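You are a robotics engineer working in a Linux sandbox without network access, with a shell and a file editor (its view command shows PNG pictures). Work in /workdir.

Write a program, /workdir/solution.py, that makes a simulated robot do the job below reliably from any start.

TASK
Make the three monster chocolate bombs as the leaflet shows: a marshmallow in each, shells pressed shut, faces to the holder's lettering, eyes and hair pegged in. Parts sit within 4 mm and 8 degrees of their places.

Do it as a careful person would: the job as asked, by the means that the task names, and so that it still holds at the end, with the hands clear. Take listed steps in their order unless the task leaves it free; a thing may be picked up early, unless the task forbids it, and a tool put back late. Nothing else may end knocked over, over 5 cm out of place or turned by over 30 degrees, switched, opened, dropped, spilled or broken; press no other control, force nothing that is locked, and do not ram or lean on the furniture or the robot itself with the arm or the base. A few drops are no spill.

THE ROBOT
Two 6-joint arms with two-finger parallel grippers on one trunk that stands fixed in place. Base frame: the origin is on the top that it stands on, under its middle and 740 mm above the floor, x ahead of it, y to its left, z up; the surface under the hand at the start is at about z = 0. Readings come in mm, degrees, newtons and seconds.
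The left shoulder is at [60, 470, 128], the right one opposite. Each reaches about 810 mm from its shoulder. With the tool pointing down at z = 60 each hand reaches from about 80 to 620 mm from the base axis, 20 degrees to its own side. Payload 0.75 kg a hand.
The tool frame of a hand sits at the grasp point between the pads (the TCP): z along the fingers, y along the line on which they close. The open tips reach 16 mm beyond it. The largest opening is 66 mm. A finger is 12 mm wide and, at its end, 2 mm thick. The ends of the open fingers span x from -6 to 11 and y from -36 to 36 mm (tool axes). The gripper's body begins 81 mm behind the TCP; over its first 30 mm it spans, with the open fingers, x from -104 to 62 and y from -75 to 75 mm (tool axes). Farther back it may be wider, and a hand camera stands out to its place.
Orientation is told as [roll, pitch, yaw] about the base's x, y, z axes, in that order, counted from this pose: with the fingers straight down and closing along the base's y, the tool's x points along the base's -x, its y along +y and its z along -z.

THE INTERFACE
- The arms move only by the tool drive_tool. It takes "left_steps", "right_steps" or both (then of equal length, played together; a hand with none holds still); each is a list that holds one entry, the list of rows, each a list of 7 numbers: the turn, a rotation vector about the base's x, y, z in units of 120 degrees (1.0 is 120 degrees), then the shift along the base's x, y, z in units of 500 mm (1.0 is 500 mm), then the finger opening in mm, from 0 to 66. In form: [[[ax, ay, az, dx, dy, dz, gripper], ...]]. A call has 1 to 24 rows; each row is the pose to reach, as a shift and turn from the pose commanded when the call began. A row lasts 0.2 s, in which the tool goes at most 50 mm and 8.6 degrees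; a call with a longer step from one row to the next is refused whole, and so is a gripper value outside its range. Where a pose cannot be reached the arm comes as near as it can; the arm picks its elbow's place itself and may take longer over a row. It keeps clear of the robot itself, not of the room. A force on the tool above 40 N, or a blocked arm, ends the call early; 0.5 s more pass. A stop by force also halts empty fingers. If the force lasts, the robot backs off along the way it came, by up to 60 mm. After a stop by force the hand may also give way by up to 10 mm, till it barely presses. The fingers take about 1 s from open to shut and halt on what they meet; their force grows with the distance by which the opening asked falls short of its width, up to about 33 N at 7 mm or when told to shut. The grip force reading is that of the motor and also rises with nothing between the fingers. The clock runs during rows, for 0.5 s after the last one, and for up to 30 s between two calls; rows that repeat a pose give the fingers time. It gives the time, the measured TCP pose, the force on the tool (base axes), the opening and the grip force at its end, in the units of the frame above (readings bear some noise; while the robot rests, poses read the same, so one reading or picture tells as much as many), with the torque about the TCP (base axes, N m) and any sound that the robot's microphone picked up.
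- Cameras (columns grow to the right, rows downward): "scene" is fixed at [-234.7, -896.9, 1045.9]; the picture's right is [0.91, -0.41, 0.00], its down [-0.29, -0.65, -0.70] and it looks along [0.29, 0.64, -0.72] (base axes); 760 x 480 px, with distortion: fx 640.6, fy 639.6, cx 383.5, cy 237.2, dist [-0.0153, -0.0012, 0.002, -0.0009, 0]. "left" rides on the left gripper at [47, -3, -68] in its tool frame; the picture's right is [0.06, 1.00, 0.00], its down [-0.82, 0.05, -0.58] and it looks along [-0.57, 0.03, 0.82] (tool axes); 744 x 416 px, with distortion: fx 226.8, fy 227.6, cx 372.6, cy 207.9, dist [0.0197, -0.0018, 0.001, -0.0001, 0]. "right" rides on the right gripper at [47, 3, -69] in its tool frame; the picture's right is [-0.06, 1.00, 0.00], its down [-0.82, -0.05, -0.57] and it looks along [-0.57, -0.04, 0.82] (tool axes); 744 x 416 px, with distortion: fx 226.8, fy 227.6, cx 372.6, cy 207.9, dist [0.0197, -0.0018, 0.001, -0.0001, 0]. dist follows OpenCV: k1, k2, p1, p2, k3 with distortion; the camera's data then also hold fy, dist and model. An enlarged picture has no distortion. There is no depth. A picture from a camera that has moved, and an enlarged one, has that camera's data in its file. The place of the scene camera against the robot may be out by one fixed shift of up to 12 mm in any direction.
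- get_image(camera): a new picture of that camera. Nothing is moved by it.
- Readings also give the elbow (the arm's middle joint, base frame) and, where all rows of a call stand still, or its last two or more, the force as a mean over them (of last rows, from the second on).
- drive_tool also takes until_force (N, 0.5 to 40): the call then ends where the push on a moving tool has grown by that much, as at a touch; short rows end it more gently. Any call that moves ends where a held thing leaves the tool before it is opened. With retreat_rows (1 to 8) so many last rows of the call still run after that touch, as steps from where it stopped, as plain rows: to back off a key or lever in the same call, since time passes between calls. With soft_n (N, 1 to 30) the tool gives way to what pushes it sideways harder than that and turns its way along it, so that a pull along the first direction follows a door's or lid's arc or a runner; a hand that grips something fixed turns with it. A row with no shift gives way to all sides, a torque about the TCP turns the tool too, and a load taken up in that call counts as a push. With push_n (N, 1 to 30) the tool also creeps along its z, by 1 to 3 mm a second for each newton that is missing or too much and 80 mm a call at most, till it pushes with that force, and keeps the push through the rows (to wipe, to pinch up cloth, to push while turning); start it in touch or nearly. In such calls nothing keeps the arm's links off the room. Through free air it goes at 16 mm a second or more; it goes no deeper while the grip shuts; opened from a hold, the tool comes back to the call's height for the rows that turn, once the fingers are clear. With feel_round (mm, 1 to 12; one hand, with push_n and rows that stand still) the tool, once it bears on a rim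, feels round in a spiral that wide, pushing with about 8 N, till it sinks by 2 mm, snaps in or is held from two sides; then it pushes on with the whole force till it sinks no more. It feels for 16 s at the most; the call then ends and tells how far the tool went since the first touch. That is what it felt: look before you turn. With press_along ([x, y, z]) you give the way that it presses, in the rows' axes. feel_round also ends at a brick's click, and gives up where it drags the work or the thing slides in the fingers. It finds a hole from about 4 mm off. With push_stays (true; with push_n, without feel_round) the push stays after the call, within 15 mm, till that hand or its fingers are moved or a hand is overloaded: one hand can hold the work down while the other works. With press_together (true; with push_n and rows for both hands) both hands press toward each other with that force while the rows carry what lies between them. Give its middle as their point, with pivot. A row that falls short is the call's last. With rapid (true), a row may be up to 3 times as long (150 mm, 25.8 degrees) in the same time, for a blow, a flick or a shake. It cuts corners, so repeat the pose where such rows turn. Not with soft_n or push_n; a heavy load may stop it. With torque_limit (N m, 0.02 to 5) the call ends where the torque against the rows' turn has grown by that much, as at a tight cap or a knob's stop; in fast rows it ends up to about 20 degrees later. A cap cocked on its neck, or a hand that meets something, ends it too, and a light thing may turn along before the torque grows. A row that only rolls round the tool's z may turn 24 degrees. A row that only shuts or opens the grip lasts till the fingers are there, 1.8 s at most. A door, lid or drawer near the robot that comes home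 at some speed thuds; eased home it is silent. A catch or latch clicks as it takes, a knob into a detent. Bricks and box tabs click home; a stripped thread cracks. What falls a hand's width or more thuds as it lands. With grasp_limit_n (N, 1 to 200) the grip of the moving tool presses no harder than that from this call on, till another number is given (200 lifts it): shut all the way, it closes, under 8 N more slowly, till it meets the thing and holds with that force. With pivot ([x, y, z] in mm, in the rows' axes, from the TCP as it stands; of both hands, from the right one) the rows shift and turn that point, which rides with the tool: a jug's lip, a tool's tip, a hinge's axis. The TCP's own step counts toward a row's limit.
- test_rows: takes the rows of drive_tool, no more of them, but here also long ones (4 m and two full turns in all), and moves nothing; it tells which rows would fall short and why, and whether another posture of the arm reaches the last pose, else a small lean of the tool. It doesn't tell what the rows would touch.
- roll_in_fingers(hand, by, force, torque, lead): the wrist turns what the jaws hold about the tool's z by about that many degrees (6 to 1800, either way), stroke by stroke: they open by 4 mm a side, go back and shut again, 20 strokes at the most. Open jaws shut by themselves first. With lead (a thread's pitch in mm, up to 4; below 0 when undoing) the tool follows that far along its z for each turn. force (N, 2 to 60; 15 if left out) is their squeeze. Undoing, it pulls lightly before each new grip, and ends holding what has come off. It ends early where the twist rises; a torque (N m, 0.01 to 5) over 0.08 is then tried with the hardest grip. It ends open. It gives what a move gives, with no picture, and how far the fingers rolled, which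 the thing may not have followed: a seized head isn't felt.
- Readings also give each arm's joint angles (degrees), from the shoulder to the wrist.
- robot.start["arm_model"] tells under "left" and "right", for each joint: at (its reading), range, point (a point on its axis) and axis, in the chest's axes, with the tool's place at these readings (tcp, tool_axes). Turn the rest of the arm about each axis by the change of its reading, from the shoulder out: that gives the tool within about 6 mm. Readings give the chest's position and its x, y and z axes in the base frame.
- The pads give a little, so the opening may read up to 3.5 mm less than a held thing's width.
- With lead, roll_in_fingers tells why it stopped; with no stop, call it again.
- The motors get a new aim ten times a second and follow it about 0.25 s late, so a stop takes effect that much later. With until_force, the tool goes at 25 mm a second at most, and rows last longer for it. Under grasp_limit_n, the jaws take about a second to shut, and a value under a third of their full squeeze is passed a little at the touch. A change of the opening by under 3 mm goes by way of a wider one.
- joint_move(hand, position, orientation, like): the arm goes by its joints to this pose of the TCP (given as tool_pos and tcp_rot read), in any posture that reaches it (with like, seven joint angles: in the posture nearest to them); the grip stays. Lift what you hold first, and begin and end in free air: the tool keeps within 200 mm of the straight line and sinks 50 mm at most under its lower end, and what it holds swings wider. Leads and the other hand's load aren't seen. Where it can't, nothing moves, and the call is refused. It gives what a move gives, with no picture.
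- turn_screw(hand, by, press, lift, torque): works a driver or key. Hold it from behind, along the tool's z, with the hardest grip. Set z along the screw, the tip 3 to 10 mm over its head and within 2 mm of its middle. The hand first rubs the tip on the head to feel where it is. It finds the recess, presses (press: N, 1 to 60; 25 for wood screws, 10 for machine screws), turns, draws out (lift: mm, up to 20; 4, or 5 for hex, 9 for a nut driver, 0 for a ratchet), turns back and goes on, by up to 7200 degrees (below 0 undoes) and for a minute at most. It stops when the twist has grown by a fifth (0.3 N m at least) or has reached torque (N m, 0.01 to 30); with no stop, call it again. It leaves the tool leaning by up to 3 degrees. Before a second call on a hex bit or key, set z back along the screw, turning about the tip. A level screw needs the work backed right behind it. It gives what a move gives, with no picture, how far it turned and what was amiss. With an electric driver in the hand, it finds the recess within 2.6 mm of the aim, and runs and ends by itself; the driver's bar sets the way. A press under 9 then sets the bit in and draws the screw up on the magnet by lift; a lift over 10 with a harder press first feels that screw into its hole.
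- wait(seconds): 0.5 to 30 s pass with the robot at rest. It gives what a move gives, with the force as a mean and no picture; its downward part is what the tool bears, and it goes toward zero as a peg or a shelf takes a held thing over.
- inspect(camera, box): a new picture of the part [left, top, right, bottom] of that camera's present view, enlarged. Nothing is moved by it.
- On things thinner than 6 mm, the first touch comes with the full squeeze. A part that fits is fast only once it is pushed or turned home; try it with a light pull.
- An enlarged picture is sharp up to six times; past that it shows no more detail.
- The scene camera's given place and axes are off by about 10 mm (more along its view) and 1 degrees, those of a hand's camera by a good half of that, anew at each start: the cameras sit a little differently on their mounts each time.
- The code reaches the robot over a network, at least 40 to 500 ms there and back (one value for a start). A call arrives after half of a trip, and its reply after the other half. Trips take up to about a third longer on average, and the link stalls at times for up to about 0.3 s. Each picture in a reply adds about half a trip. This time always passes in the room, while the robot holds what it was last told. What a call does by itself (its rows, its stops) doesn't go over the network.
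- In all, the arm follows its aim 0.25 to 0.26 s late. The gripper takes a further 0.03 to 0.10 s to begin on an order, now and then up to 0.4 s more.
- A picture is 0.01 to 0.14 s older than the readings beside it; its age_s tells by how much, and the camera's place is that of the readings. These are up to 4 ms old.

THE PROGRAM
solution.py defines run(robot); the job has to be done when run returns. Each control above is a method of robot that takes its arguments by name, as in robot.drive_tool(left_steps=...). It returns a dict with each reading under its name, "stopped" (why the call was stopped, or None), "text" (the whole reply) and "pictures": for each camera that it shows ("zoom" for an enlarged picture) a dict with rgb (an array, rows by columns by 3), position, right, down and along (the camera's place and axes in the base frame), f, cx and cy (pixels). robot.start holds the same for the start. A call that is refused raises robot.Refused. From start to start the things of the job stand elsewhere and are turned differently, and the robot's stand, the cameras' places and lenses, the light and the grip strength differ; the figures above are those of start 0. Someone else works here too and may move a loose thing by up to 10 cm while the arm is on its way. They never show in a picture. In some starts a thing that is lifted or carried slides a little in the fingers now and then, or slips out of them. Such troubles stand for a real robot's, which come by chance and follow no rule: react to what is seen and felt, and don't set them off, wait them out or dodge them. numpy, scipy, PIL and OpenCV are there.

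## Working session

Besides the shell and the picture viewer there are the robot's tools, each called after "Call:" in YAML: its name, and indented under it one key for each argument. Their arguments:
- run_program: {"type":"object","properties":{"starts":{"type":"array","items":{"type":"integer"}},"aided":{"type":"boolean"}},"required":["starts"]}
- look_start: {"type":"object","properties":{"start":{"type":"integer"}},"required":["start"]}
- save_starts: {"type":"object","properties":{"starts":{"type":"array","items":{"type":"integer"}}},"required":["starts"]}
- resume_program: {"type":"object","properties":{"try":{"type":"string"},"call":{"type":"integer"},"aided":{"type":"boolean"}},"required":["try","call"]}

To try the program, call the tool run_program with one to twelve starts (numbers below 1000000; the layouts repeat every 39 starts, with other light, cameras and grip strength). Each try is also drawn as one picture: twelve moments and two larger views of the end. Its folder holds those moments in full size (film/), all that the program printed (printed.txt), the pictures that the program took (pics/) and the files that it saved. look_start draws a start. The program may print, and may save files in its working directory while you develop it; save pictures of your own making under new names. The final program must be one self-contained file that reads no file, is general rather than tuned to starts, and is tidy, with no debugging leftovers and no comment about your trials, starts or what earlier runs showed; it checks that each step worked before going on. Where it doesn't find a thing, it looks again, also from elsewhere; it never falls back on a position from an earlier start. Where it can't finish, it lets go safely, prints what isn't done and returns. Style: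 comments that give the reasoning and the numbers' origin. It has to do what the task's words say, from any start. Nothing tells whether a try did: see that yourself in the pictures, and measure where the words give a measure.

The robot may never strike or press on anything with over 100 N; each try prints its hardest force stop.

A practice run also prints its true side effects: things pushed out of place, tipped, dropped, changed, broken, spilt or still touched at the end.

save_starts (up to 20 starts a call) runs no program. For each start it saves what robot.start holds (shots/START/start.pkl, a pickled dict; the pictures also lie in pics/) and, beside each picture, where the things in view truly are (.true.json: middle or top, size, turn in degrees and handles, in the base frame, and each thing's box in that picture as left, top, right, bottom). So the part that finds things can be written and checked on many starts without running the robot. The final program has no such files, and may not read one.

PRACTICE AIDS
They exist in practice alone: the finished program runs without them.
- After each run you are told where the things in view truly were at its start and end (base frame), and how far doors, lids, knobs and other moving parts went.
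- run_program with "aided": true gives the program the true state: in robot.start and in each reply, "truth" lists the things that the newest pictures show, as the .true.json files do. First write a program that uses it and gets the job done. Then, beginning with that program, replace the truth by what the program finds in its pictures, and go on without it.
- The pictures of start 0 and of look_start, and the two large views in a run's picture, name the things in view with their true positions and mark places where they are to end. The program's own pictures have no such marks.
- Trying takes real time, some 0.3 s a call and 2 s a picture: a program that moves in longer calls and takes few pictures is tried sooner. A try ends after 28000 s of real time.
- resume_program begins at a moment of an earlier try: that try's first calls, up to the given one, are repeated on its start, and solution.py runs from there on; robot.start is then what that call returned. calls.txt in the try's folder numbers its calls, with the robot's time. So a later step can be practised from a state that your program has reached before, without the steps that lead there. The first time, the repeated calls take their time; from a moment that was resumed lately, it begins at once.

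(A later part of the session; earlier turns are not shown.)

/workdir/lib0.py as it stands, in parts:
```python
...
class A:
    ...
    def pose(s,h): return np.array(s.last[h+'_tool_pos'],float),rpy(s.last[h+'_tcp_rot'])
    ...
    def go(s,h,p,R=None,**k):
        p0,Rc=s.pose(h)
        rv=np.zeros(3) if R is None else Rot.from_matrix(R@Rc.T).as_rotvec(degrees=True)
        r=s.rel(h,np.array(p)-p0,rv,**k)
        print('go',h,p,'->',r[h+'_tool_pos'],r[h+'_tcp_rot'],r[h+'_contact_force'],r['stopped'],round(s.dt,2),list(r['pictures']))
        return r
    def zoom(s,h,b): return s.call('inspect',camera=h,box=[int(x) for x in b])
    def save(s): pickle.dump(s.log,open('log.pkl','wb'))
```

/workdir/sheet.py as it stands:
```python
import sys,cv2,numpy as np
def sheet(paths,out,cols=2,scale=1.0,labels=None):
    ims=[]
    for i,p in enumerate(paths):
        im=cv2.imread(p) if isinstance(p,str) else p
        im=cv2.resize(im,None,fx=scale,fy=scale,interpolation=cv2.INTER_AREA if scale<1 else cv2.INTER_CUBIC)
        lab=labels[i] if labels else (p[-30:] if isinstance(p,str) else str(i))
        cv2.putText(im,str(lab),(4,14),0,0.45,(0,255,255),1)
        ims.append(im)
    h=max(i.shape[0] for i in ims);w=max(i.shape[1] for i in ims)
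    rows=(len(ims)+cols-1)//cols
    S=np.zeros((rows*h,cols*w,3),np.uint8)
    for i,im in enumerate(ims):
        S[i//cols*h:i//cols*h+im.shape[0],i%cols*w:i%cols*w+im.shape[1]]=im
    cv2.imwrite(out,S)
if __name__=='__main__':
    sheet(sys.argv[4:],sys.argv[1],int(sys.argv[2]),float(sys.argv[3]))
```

View /workdir/v/s1.png

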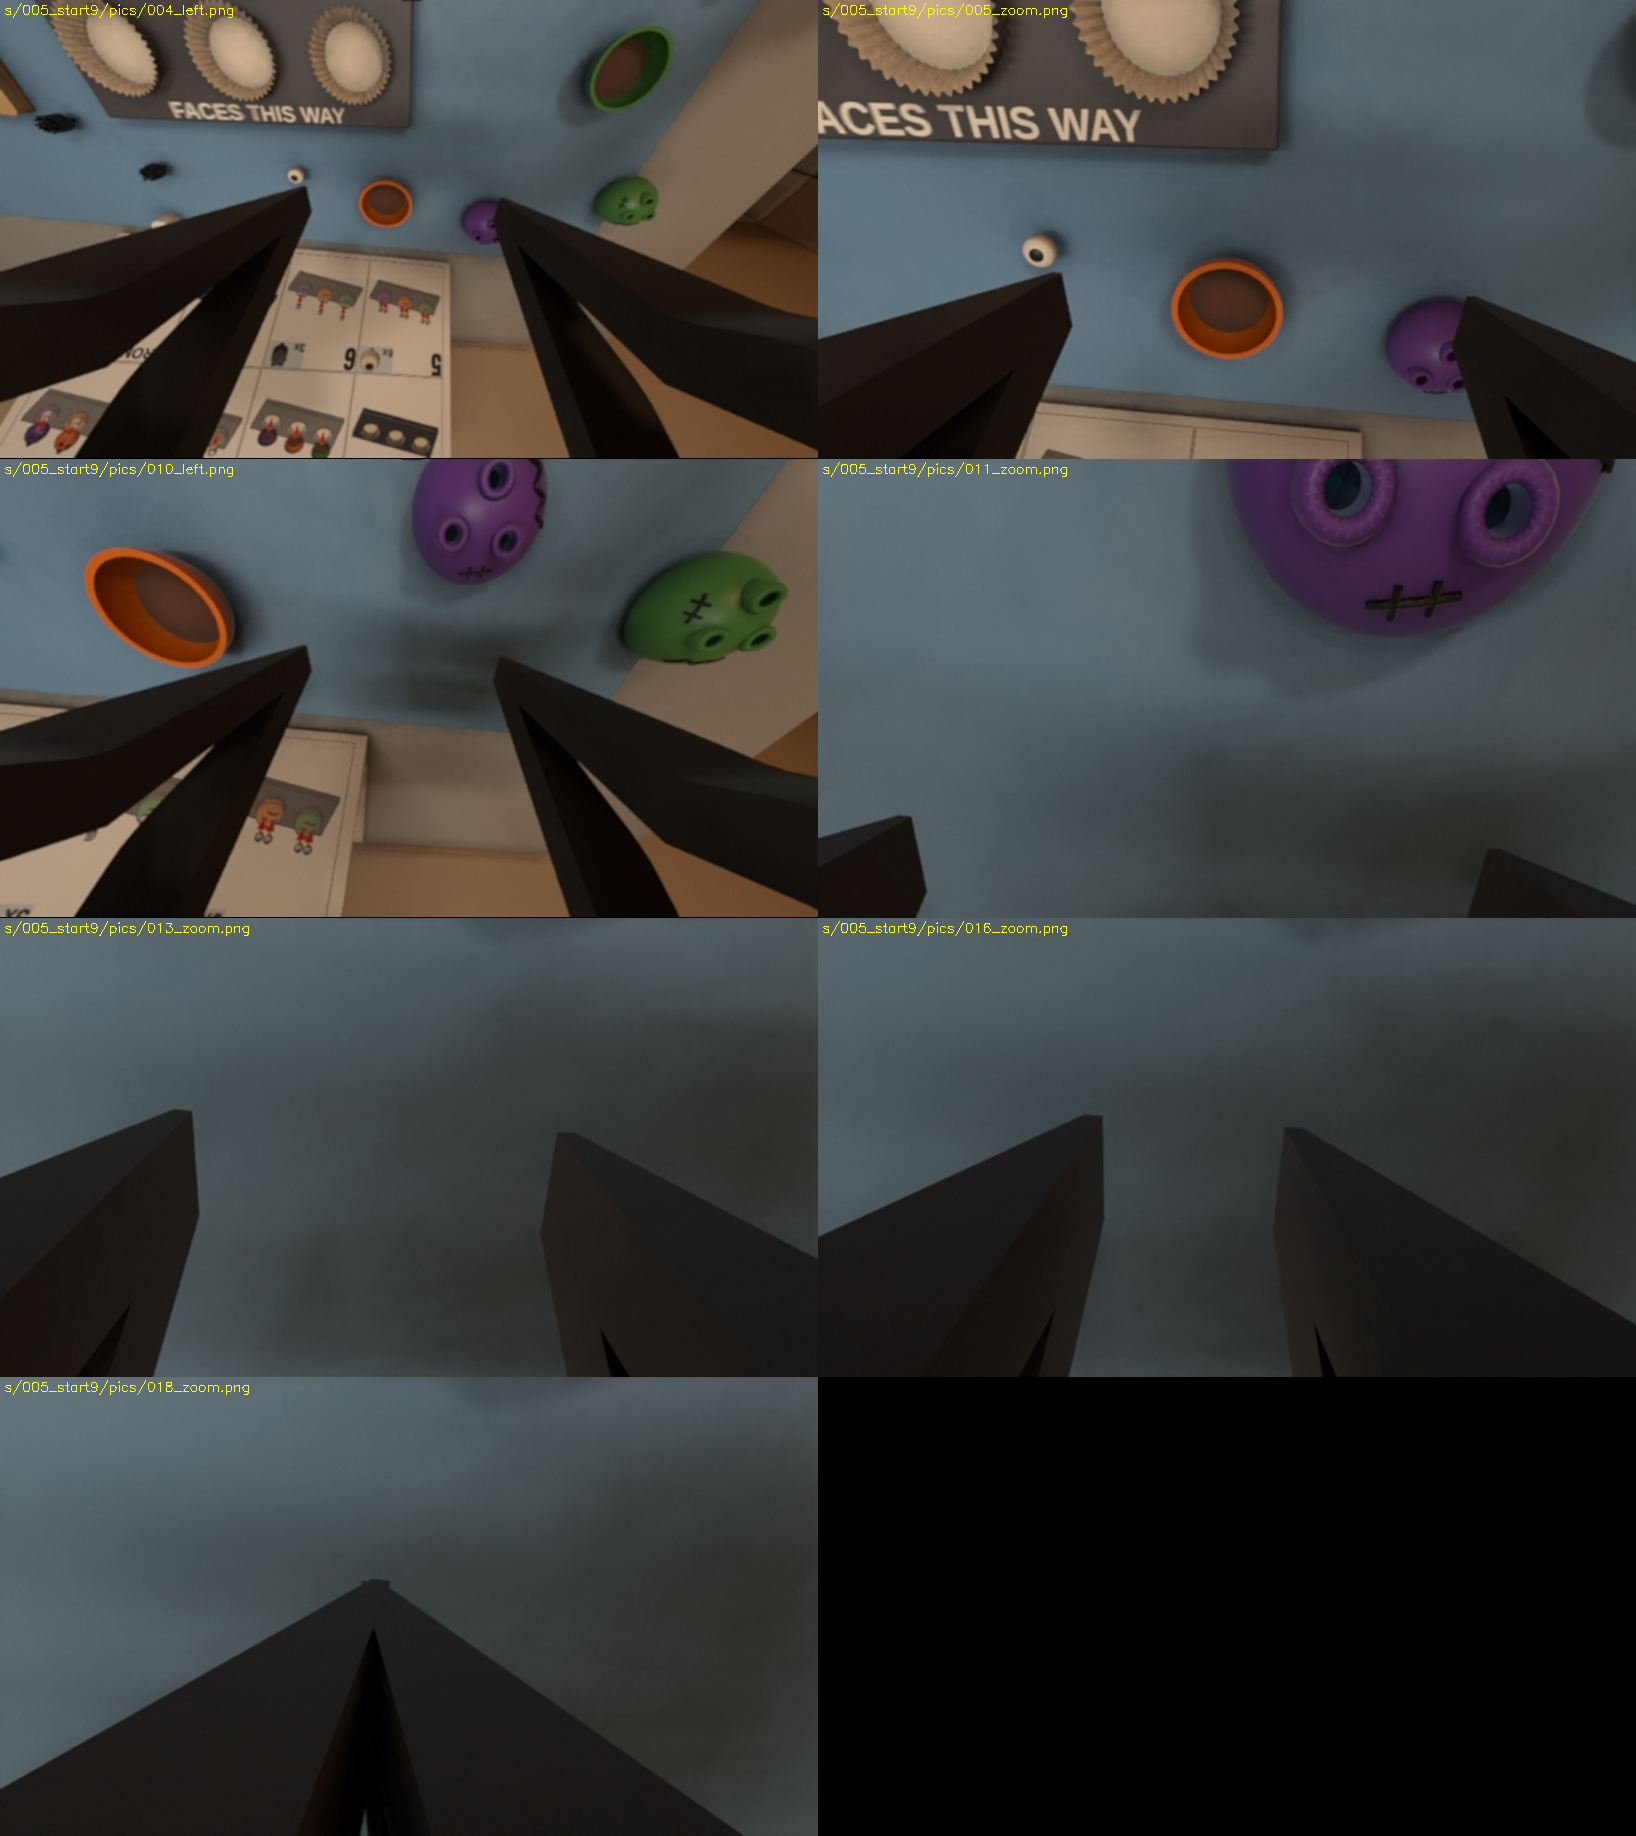

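```bash
cd /workdir; cat > kin.py <<'E'
import numpy as np
from scipy.spatial.transform import Rotation as Rot
R0=np.diag([-1.,1,-1])
def rpy(r): return Rot.from_euler('xyz',r,degrees=True).as_matrix()@R0
def rx(a): c,s=np.cos(a),np.sin(a); return np.array([[1,0,0],[0,c,-s],[0,s,c]])
def ry(a): c,s=np.cos(a),np.sin(a); return np.array([[c,0,s],[0,1,0],[-s,0,c]])
def rz(a): c,s=np.cos(a),np.sin(a); return np.array([[c,-s,0],[s,c,0],[0,0,1]])
IDX=[0,1,3,4,5,6]
class Kin:
    def __init__(s,m,chest=(0,0,128.)):
        s.at=np.array(m['at'])[IDX]; s.pt=np.array(m['point'])[IDX]+chest; s.ax=np.array(m['axis'])[IDX]
        s.ax/=np.linalg.norm(s.ax,axis=1)[:,None]
        s.tcp=np.array(m['tcp'])+chest; s.R=Rot.from_matrix(np.array(m['tool_axes']).T).as_matrix(); s.range=np.array(m['range'])[IDX]
    def fk(s,q,jac=False):
        R=np.eye(3);t=np.zeros(3);P=[];A=[]
        for a,p,d in zip(s.ax,s.pt,np.radians(q-s.at)):
            P.append(R@p+t);A.append(R@a)
            Rj=Rot.from_rotvec(a*d).as_matrix()
            t=t+R@(p-Rj@p);R=R@Rj
        x=R@s.tcp+t
        if not jac: return x,R@s.R
        A=np.array(A);P=np.array(P)
        return x,R@s.R,np.vstack([np.cross(A,x-P).T*np.pi/180,A.T])
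    def ik(s,p,R,q):
        q=np.array(q,float)
        for _ in range(30):
            x,Rc,J=s.fk(q,True)
            e=np.r_[p-x,Rot.from_matrix(R@Rc.T).as_rotvec(degrees=True)]
            d=np.linalg.solve(J,e); q+=d*min(1,15/max(1e-9,abs(d).max()))
            if abs(d).max()<1e-5: break
        return q
E
cat > t1.py <<'E'
import pickle
from kin import *
np.set_printoptions(precision=2,suppress=True,linewidth=200)
for st in (0,9):
  d=pickle.load(open(f'shots/{st}/start.pkl','rb'))
  for h in ('left','right'):
    k=Kin(d['arm_model'][h])
    x,R,J=k.fk(np.zeros(6),True); print(h,x,R.ravel(),J[3:].T.ravel())
    p=d['pictures'][h]; Rt=rpy(d[h+'_tcp_rot']); print('  cam',Rt.T@(p['position']-d[h+'_tool_pos']),(Rt.T@np.array([p['right'],p['down'],p['along']]).T).T.ravel()*100)
k=Kin(d['arm_model']['left'])
L=pickle.load(open('runs/005_start9/log.pkl','rb'))
pc=np.array(d['left_tool_pos']);Rc=rpy(d['left_tcp_rot'])
for name,kw,r,_ in L[:45]:
    if 'left_tool_pos' not in r: continue
    if name=='drive_tool':
        row=np.array(kw['left_steps'][0][-1]); pc=pc+row[3:6]*500; Rc=Rot.from_rotvec(row[:3]*120,degrees=True).as_matrix()@Rc
    q=np.array(r['left_joint angles'])[IDX]
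    x,R=k.fk(q)
    qm=k.ik(np.array(r['left_tool_pos']),rpy(r['left_tcp_rot']),q)
    qc=k.ik(pc,Rc,q)
    print(r['clock'],x-r['left_tool_pos'],pc-r['left_tool_pos'],qm,qc-qm)
E
python3 t1.py
```

```text
left [119.4  470.01 927.77] [ 1.  0. -0. -0.  1.  0.  0. -0.  1.] [ 0.  0. -1. -0.  1.  0. -0.  1.  0.  0. -0. -1. -0.  1. -0.  0. -0. -1.]
  cam [ 46.61  -3.03 -68.21] [  5.88  99.83  -0.13 -81.58   4.72 -57.63 -57.53   3.5   81.73]
right [ 119.44 -469.99  927.88] [ 1. -0. -0.  0.  1.  0.  0. -0.  1.] [ 0.  0.  1.  0.  1.  0.  0.  1. -0. -0.  0.  1.  0.  1. -0. -0.  0.  1.]
  cam [ 46.86   3.58 -68.43] [ -6.08  99.82   0.06 -81.66  -4.93 -57.51 -57.39  -3.54  81.82]
left [119.5  470.02 927.84] [ 1.  0. -0. -0.  1. -0.  0.  0.  1.] [ 0.  0. -1.  0.  1.  0.  0.  1. -0.  0.  0. -1.  0.  1.  0.  0. -0. -1.]
  cam [ 47.11  -3.68 -68.34] [  6.03  99.82   0.04 -81.59   4.95 -57.61 -57.5    3.44  81.73]
right [ 119.58 -470.    927.85] [ 1. -0. -0.  0.  1. -0.  0.  0.  1.] [ 0.  0.  1. -0.  1.  0. -0.  1. -0. -0.  0.  1. -0.  1.  0.  0.  0.  1.]
  cam [ 46.89   3.38 -68.42] [ -5.98  99.82  -0.04 -81.61  -4.9  -57.59 -57.48  -3.41  81.76]
2.2 [-0.03 -0.17  0.09] [ 2.7 -2.5  1.8] [53.42  7.67 86.06 -0.38 86.86 53.31] [-0.31  0.3  -0.75  0.42 -0.11 -0.23]
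3.0 [-0.06  0.2   0.36] [ 3.4 -1.4  1.8] [53.4   8.04 85.22 -0.19 86.73 53.47] [-0.59  0.24 -0.67  0.64 -0.09 -0.62]
3.7 [-0.44  0.09  0.26] [ 4.  -0.2  1.7] [53.4   8.06 85.17 -0.19 86.76 53.37] [-0.87  0.16 -0.53  0.87 -0.1  -0.92]
5.5 [0.14 0.2  0.69] [ 3.8 -0.2  1.6] [53.35  8.03 85.19 -0.13 86.69 53.32] [-0.82  0.19 -0.56  0.81 -0.03 -0.86]
7.1 [-0.32  0.32  0.22] [ 1.   0.4 -4.2] [ 34.2   10.14 102.89   0.32  65.98  34.13] [-0.45  0.96 -0.49  0.68  0.45 -0.81]
7.8 [-0.06  0.05 -0.16] [ 0.5  0.5 -3.5] [ 34.19  10.93 103.13   0.63  66.09  33.99] [-0.13  0.78 -0.37  0.06  0.4  -0.35]
9.8 [ 0.1  -0.11  0.19] [ 1.3 -0.1 -2.2] [ 34.15  10.91 103.43   0.7   65.89  33.93] [-0.1   0.8  -0.67  0.    0.6  -0.28]
11.5 [-0.4   0.03  0.21] [ 1.2 -1.  -1.7] [ 34.16  10.97 103.44   0.42  65.98  33.95] [-0.11  0.73 -0.68  0.27  0.51 -0.3 ]
13.2 [-0.42 -0.4   0.04] [ 1.7 -1.4 -1.2] [ 34.14  11.04 103.46   0.46  66.12  33.91] [-0.08  0.67 -0.7   0.24  0.37 -0.27]
14.1 [-0.57 -0.26 -0.33] [ 2.9 -1.5 -0.9] [ 34.15  11.1  103.43   0.43  66.23  33.94] [-0.18  0.74 -0.87  0.27  0.32 -0.38]
14.9 [-0.32  0.58 -0.58] [ 3.9 -1.3  0.2] [ 34.15  11.26 103.44   0.49  66.14  33.91] [-0.26  0.73 -1.08  0.21  0.47 -0.43]
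15.7 [-0.1   0.19  0.43] [ 5.  -1.6  1.4] [ 34.15  11.48 103.38   0.43  66.26  33.93] [-0.34  0.65 -1.23  0.26  0.42 -0.53]
16.4 [-0.18 -0.46  0.01] [ 5.1 -1.7  1.4] [ 34.06  11.59 103.21   0.43  66.31  33.75] [-0.34  0.68 -1.27  0.27  0.43 -0.42]
17.2 [-0.13 -0.02 -0.04] [ 5.  -1.3  0.6] [ 34.02  11.72 102.86   0.42  66.54  33.71] [-0.38  0.69 -1.12  0.27  0.27 -0.46]
18.0 [-0.32 -0.28 -0.19] [ 4.7 -0.8  0.6] [ 33.95  12.01 102.45   0.48  66.74  33.61] [-0.38  0.55 -0.92  0.21  0.13 -0.44]
18.8 [-0.42 -0.18 -0.19] [ 3.6 -0.7  0.6] [ 33.98  11.98 102.49   0.42  66.65  33.67] [-0.33  0.43 -0.75  0.27  0.16 -0.42]
19.5 [-0.52 -0.18 -0.29] [ 2.5 -0.7  0.5] [ 33.97  11.99 102.46   0.42  66.67  33.66] [-0.25  0.28 -0.52  0.27  0.07 -0.33]
20.3 [-0.25 -0.26 -0.21] [ 0.9 -0.2  0.6] [ 33.97  12.04 102.4    0.45  66.54  33.65] [-0.16  0.08 -0.25  0.24  0.14 -0.24]
21.1 [-0.03 -0.53  0.02] [ 0.3 -0.6  1.3] [ 33.95  12.   102.6    0.45  66.38  33.63] [-0.07 -0.02 -0.25  0.24  0.24 -0.15]
21.9 [-0.2  -0.42 -0.25] [-0.4 -0.8  1.5] [ 33.95  11.96 102.71   0.45  66.31  33.63] [ 0.02 -0.11 -0.15  0.24  0.24 -0.07]
22.6 [-0.07 -0.5   0.18] [-0.8 -1.2  2.4] [ 33.97  11.99 102.86   0.42  66.28  33.65] [ 0.08 -0.28 -0.09  0.28  0.21 -0.01]
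23.4 [-0.21 -0.16  0.14] [-1.  -1.5  3.3] [ 33.98  12.05 102.96   0.46  66.33  33.75] [ 0.15 -0.49  0.    0.24  0.1  -0.03]
24.2 [-0.08 -0.34  0.21] [-0.8 -2.4  4.1] [ 33.94  11.91 103.33   0.52  66.18  33.68] [ 0.27 -0.49 -0.17  0.18  0.18  0.12]
25.0 [-0.45 -0.12 -0.35] [ 2.3 -2.5  4. ] [ 33.94  11.88 103.36   0.52  66.19  33.68] [ 0.03 -0.03 -0.8   0.18  0.36 -0.12]
25.8 [ 0.02 -0.18 -0.4 ] [ 5.4 -2.3  3. ] [ 33.97  11.8  103.25   0.52  66.37  33.71] [-0.24  0.47 -1.31  0.17  0.38 -0.39]
26.5 [-0.1  -0.1  -0.43] [ 2.1 -2.1  2.5] [ 33.97  11.82 103.12   0.52  66.48  33.71] [-0.    0.02 -0.56  0.18  0.07 -0.15]
27.3 [ 0.17 -0.21  0.16] [-0.8 -2.1  2.9] [ 34.01  11.79 103.25   0.46  66.3   33.78] [ 0.21 -0.37 -0.08  0.24  0.06  0.03]
28.1 [-0.46  0.05 -0.14] [-0.3 -1.6  4. ] [ 33.96  11.81 103.45   0.52  66.16  33.7 ] [ 0.13 -0.49 -0.15  0.18  0.17 -0.02]
28.9 [ 0.09 -0.31  0.73] [ 0.3 -1.   4. ] [ 33.96  11.69 103.63   0.52  66.11  33.7 ] [ 0.01 -0.46 -0.19  0.18  0.18 -0.14]
29.6 [ 0.21 -0.32  0.47] [ 1.3 -0.6  4. ] [ 33.97  11.49 103.91   0.52  66.02  33.71] [-0.12 -0.36 -0.34  0.18  0.23 -0.27]
30.4 [-0.08 -0.02  0.11] [1.9 0.1 3.9] [ 33.98  11.37 104.06   0.52  65.99  33.72] [-0.25 -0.33 -0.35  0.17  0.22 -0.4 ]
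31.2 [ 0.2  -0.34  0.31] [2.3 0.7 3.9] [ 34.01  11.31 104.15   0.43  66.02  33.78] [-0.4  -0.37 -0.31  0.26  0.15 -0.59]
32.0 [-0.1  -0.27 -0.26] [2.1 0.9 3.8] [ 33.85  11.22 104.26   0.52  65.95  33.59] [-0.37 -0.37 -0.28  0.17  0.18 -0.52]
32.8 [-0.1  -0.29 -0.05] [ 2.5 -0.4  3.8] [ 33.85  11.14 104.38   0.52  65.91  33.59] [-0.24 -0.19 -0.53  0.18  0.26 -0.39]
33.5 [-0.1  -0.39 -0.05] [ 2.5 -1.5  3.8] [ 33.83  11.13 104.39   0.52  65.91  33.57] [-0.11 -0.09 -0.68  0.18  0.3  -0.26]
34.3 [-0.   -0.39 -0.05] [ 2.6 -2.5  3.8] [ 33.84  11.11 104.41   0.52  65.9   33.58] [ 0.01  0.02 -0.84  0.18  0.35 -0.14]
35.1 [-0.1  -0.39 -0.15] [ 2.5 -3.5  3.7] [ 33.83  11.12 104.38   0.52  65.92  33.57] [ 0.14  0.11 -0.94  0.18  0.36 -0.01]
35.9 [ 0.06 -0.44  0.42] [ 2.6 -4.5  3.6] [ 33.84  11.1  104.39   0.52  65.93  33.58] [ 0.25  0.23 -1.09  0.18  0.39  0.1 ]
```

```bash
cd /workdir; cat > show.py <<'E'
import json,sys
for s in map(int,sys.argv[1:]):
    T={}
    for c in ['scene','left','right']:
        for t in json.load(open(f'shots/{s}/pics/000_{c}.true.json'))['things']: T[(t['name'],tuple(t['centre']))]=t
    print(s,'; '.join(f"{t['name'].replace('pegged candy ','').replace('large ','').replace(' shell','')} {[int(x) for x in t['centre']]} y{t['yaw']:.0f} t{t['tilt']}" for t in T.values()))
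E
python3 show.py 2 3
cat >> lib0.py <<'E'
    def camp(s,h):
        p,R=s.pose(h); sg=1 if h=='left' else -1
        return p+R@np.array([47,-3.4*sg,-68.3]), R@np.array([[.06*sg,.998,0],[-.816,.049*sg,-.576],[-.575,.035*sg,.817]]).T
    def look(s,h,X,z=4):
        c,Rc=s.camp(h); d=Rc.T@(np.array(X)-c); u=372.6+226.8*d[0]/d[2]; v=207.9+226.8*d[1]/d[2]
        w,hh=372/z,208/z; u=np.clip(u,w,744-w); v=np.clip(v,hh,416-hh)
        return s.zoom(h,[u-w,v-hh,u+w,v+hh])
    def view(s,h,X,yaw,pitch,off,z=4):
        R=Rot.from_euler('z',yaw,degrees=True).as_matrix()@rpy([0,pitch,0])
        p=np.array(X)+Rot.from_euler('z',yaw,degrees=True).apply(off)
        p0,_=s.pose(h)
        if np.linalg.norm((p-p0)[:2])>60:
            if p0[2]<130: s.go(h,[p0[0],p0[1],140])
            s.go(h,[p[0],p[1],max(p[2],140)],R)
        s.go(h,p,R); s.go(h,p,R)
        return s.look(h,X,z)
E
sed -i "s/        print('go',h/        if 0: print('go',h/" lib0.py
cat > body.py <<'E'
def run(robot):
    a=A(robot)
    T=robot.start['truth']
    a.go('left',[300,400,250],rpy([0,0,0]))
    a.view('right',[408,-475,8],0,0,[20,0,45],4)
    a.view('right',[408,-475,8],0,30,[0,0,30],5)
    a.view('right',[362,-187,19],30,0,[20,0,45],4)
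    a.view('right',[362,-187,19],30,30,[0,0,30],5)
    e=[t for t in T if 'eye' in t['name'] and t['tilt']==0 and t['centre'][1]<-200 and t['centre'][0]>300][0]['centre']
    a.view('right',e,10,-40,[-20,0,45],4)
    a.view('right',e,10,0,[0,0,40],4)
    e=[t for t in T if 'hair' in t['name'] and t['tilt']==0 ]
    e=max(e,key=lambda t:t['centre'][0])['centre']
    a.view('right',e,30,-40,[-20,0,45],4)
    a.view('right',e,30,0,[0,0,40],4)
    a.view('right',[334,-92,26],55,0,[0,0,70],2)
    a.view('right',[334,-92,26],55,-35,[-40,0,60],2)
    a.view('right',[290,-230,26],45,0,[20,0,150],1.5)
    a.save()
E
cat lib0.py body.py > solution.py
```

```text
2 case holder [334, -12, 26] y78 t0; green bottom [334, 176, 24] y-169 t0; marshmallow [110, -88, 11] y-87 t90; eye [372, -349, 21] y100 t0; eye [408, -475, 8] y131 t90; hair tuft [448, -110, 24] y-138 t0; orange bottom [425, 213, 24] y-26 t0; marshmallow [210, -63, 22] y45 t0; eye [439, -215, 21] y12 t0; eye [189, 30, 21] y62 t0; hair tuft [199, -323, 24] y121 t0; purple bottom [108, 272, 12] y95 t0; marshmallow [160, -310, 22] y-57 t0; eye [211, -143, 21] y-162 t0; eye [480, -297, 9] y17 t0; hair tuft [362, -187, 19] y-88 t90
3 case holder [313, -13, 26] y-95 t0; green bottom [167, -2, 24] y-88 t0; marshmallow [170, -343, 22] y23 t0; eye [230, -13, 21] y69 t0; eye [397, -109, 21] y131 t0; hair tuft [179, -247, 24] y-94 t0; orange bottom [323, 190, 24] y-50 t0; marshmallow [154, -159, 22] y179 t0; eye [252, -446, 7] y3 t90; eye [403, -30, 21] y143 t0; hair tuft [107, -58, 12] y34 t180; purple bottom [155, 172, 24] y143 t0; marshmallow [455, -146, 22] y151 t0; eye [321, -154, 21] y-147 t180; eye [192, -303, 21] y36 t0; hair tuft [478, -339, 12] y110 t0
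```

Call:
run_program:
  starts: [2]
  aided: true

```text
start 2: the program ran to its end; ended at 47 s after 45 calls; force stops 0; side effects: none; picture: runs/006_start2/film.png
truly, at the start (base frame, mm): case holder middle [334.0, -12.0, 26.0], turned 78.0 degrees; green bottom shell middle [334.0, 176.0, 24.0], turned -169.0 degrees; large marshmallow middle [110.0, -88.0, 11.0], turned -87.0 degrees; pegged candy eye middle [372.0, -349.0, 21.0], turned 100.0 degrees; pegged candy eye middle [408.0, -475.0, 8.0], turned 131.0 degrees; hair tuft middle [448.0, -110.0, 24.0], turned -138.0 degrees; orange bottom shell middle [425.0, 213.0, 24.0], turned -26.0 degrees; large marshmallow middle [210.0, -63.0, 22.0], turned 45.0 degrees; pegged candy eye middle [439.0, -215.0, 21.0], turned 12.0 degrees; pegged candy eye middle [189.0, 30.0, 21.0], turned 62.0 degrees; hair tuft middle [199.0, -323.0, 24.0], turned 121.0 degrees; purple bottom shell middle [108.0, 272.0, 12.0], turned 95.0 degrees; large marshmallow middle [160.0, -310.0, 22.0], turned -57.0 degrees; pegged candy eye middle [211.0, -143.0, 21.0], turned -162.0 degrees; pegged candy eye middle [480.0, -297.0, 9.0], turned 17.0 degrees; hair tuft middle [362.0, -187.0, 19.0], turned -88.0 degrees
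truly, at the end (base frame, mm): case holder middle [334.0, -12.0, 26.0], turned 78.0 degrees; green bottom shell middle [334.0, 176.0, 24.0], turned -169.0 degrees; large marshmallow middle [110.0, -88.0, 11.0], turned -87.0 degrees; pegged candy eye middle [372.0, -349.0, 21.0], turned 100.0 degrees; pegged candy eye middle [408.0, -475.0, 8.0], turned 131.0 degrees; hair tuft middle [448.0, -110.0, 24.0], turned -138.0 degrees; orange bottom shell middle [425.0, 213.0, 24.0], turned -26.0 degrees; large marshmallow middle [210.0, -63.0, 22.0], turned 45.0 degrees; pegged candy eye middle [439.0, -215.0, 21.0], turned 12.0 degrees; pegged candy eye middle [189.0, 30.0, 21.0], turned 62.0 degrees; hair tuft middle [199.0, -323.0, 24.0], turned 121.0 degrees; purple bottom shell middle [108.0, 272.0, 12.0], turned 95.0 degrees; large marshmallow middle [160.0, -310.0, 22.0], turned -57.0 degrees; pegged candy eye middle [211.0, -143.0, 21.0], turned -162.0 degrees; pegged candy eye middle [480.0, -297.0, 9.0], turned 17.0 degrees; hair tuft middle [362.0, -187.0, 19.0], turned -88.0 degrees
```

```bash
cd /workdir; d=$(ls -d runs/*|tail -1); python3 sheet.py v/s1.png 3 0.85 $d/pics/*zoom.png
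```

```text
(no output)
```

View /workdir/v/s1.png

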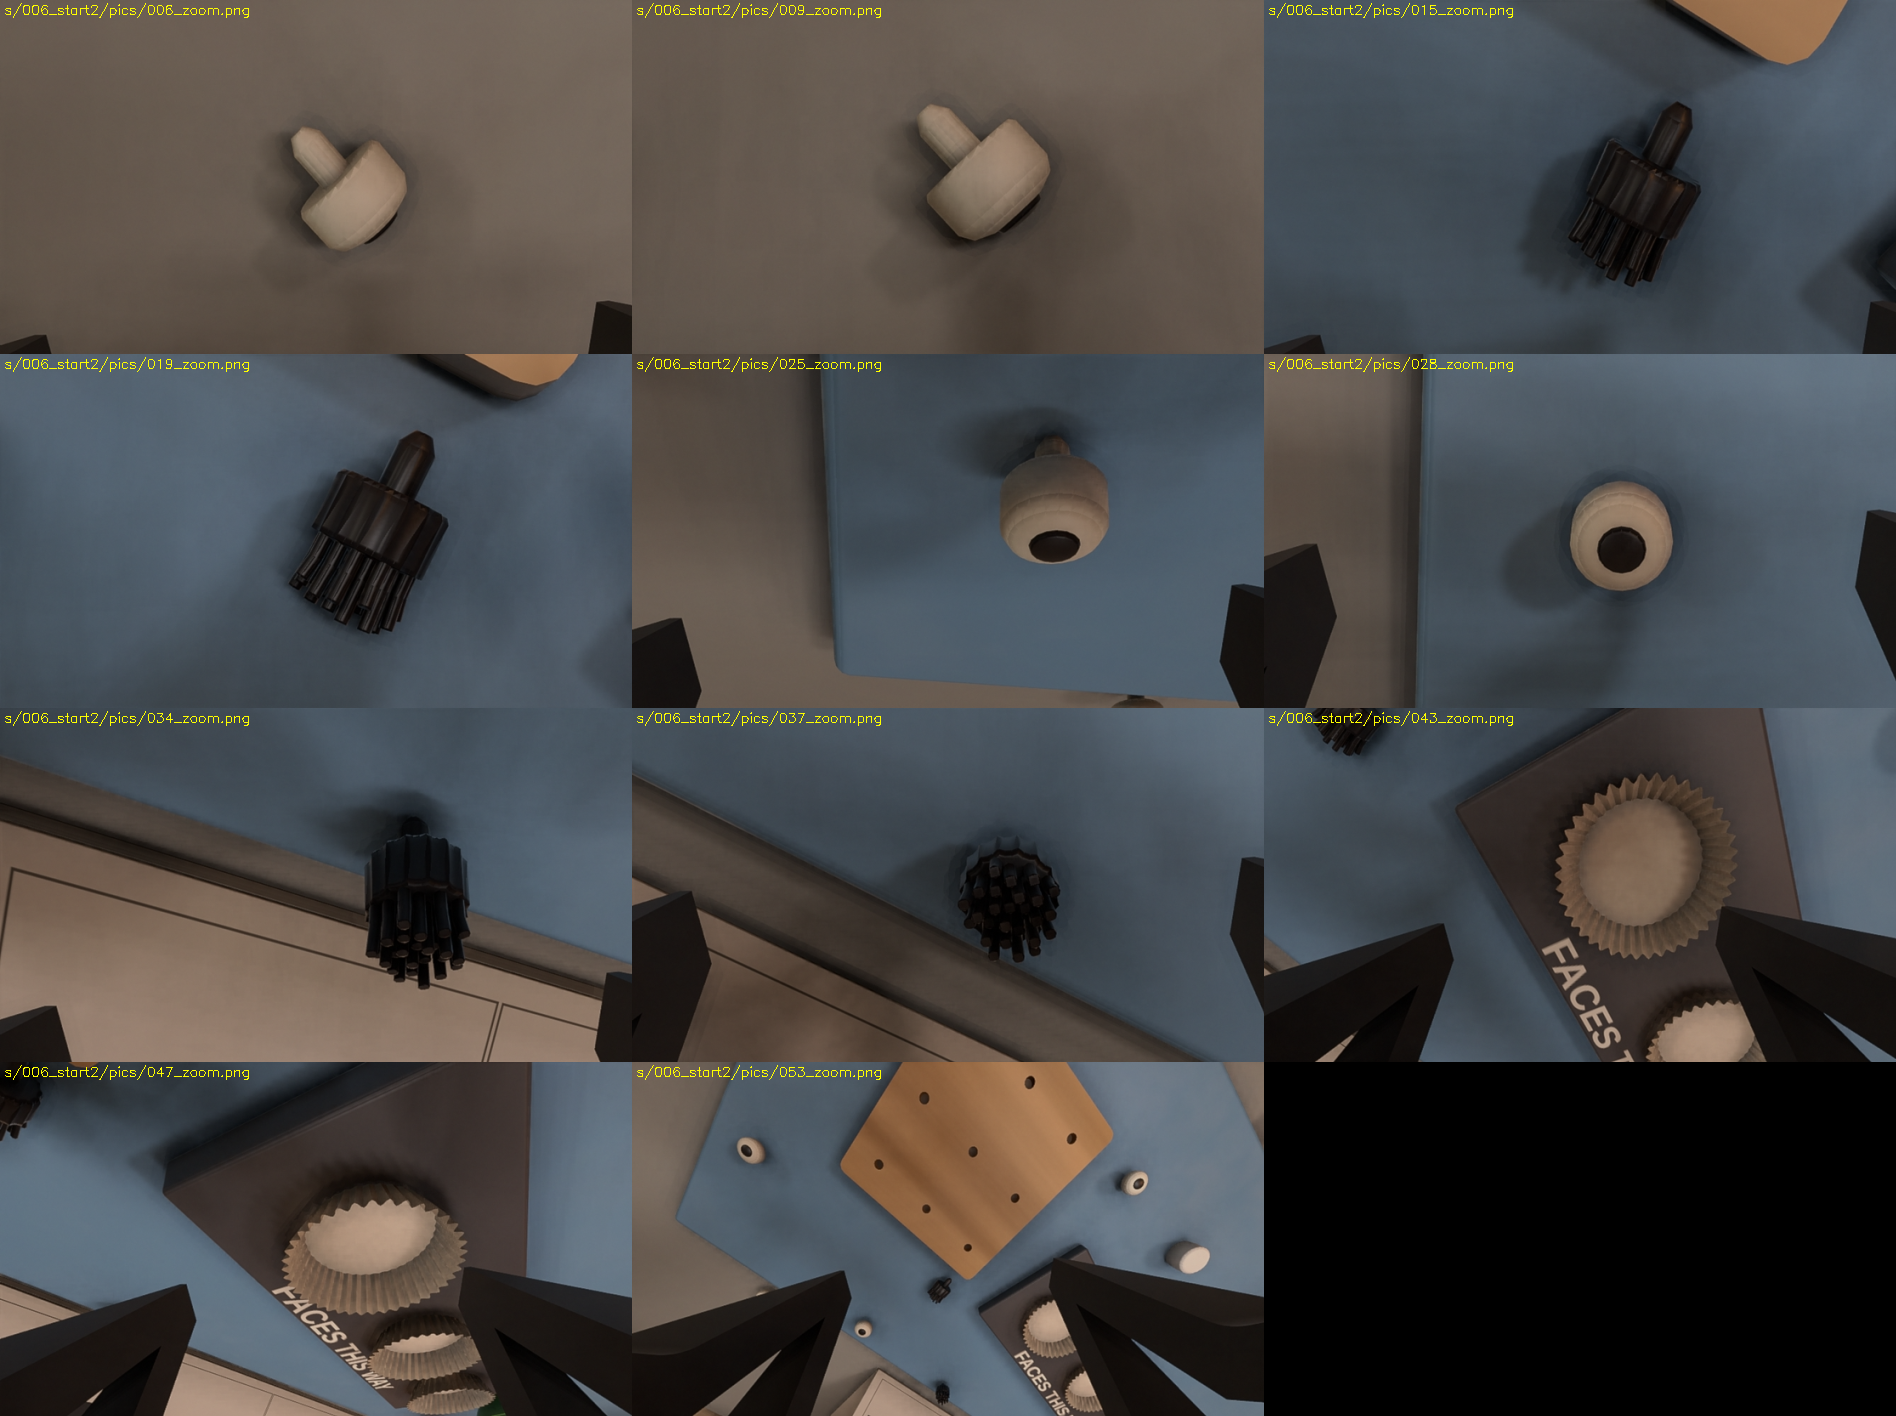

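```bash
cd /workdir; python3 sheet.py v/s1.png 5 0.52 $(for i in $(seq 0 38); do echo shots/$i/pics/000_left.png; done)
```

```text
(no output)
```

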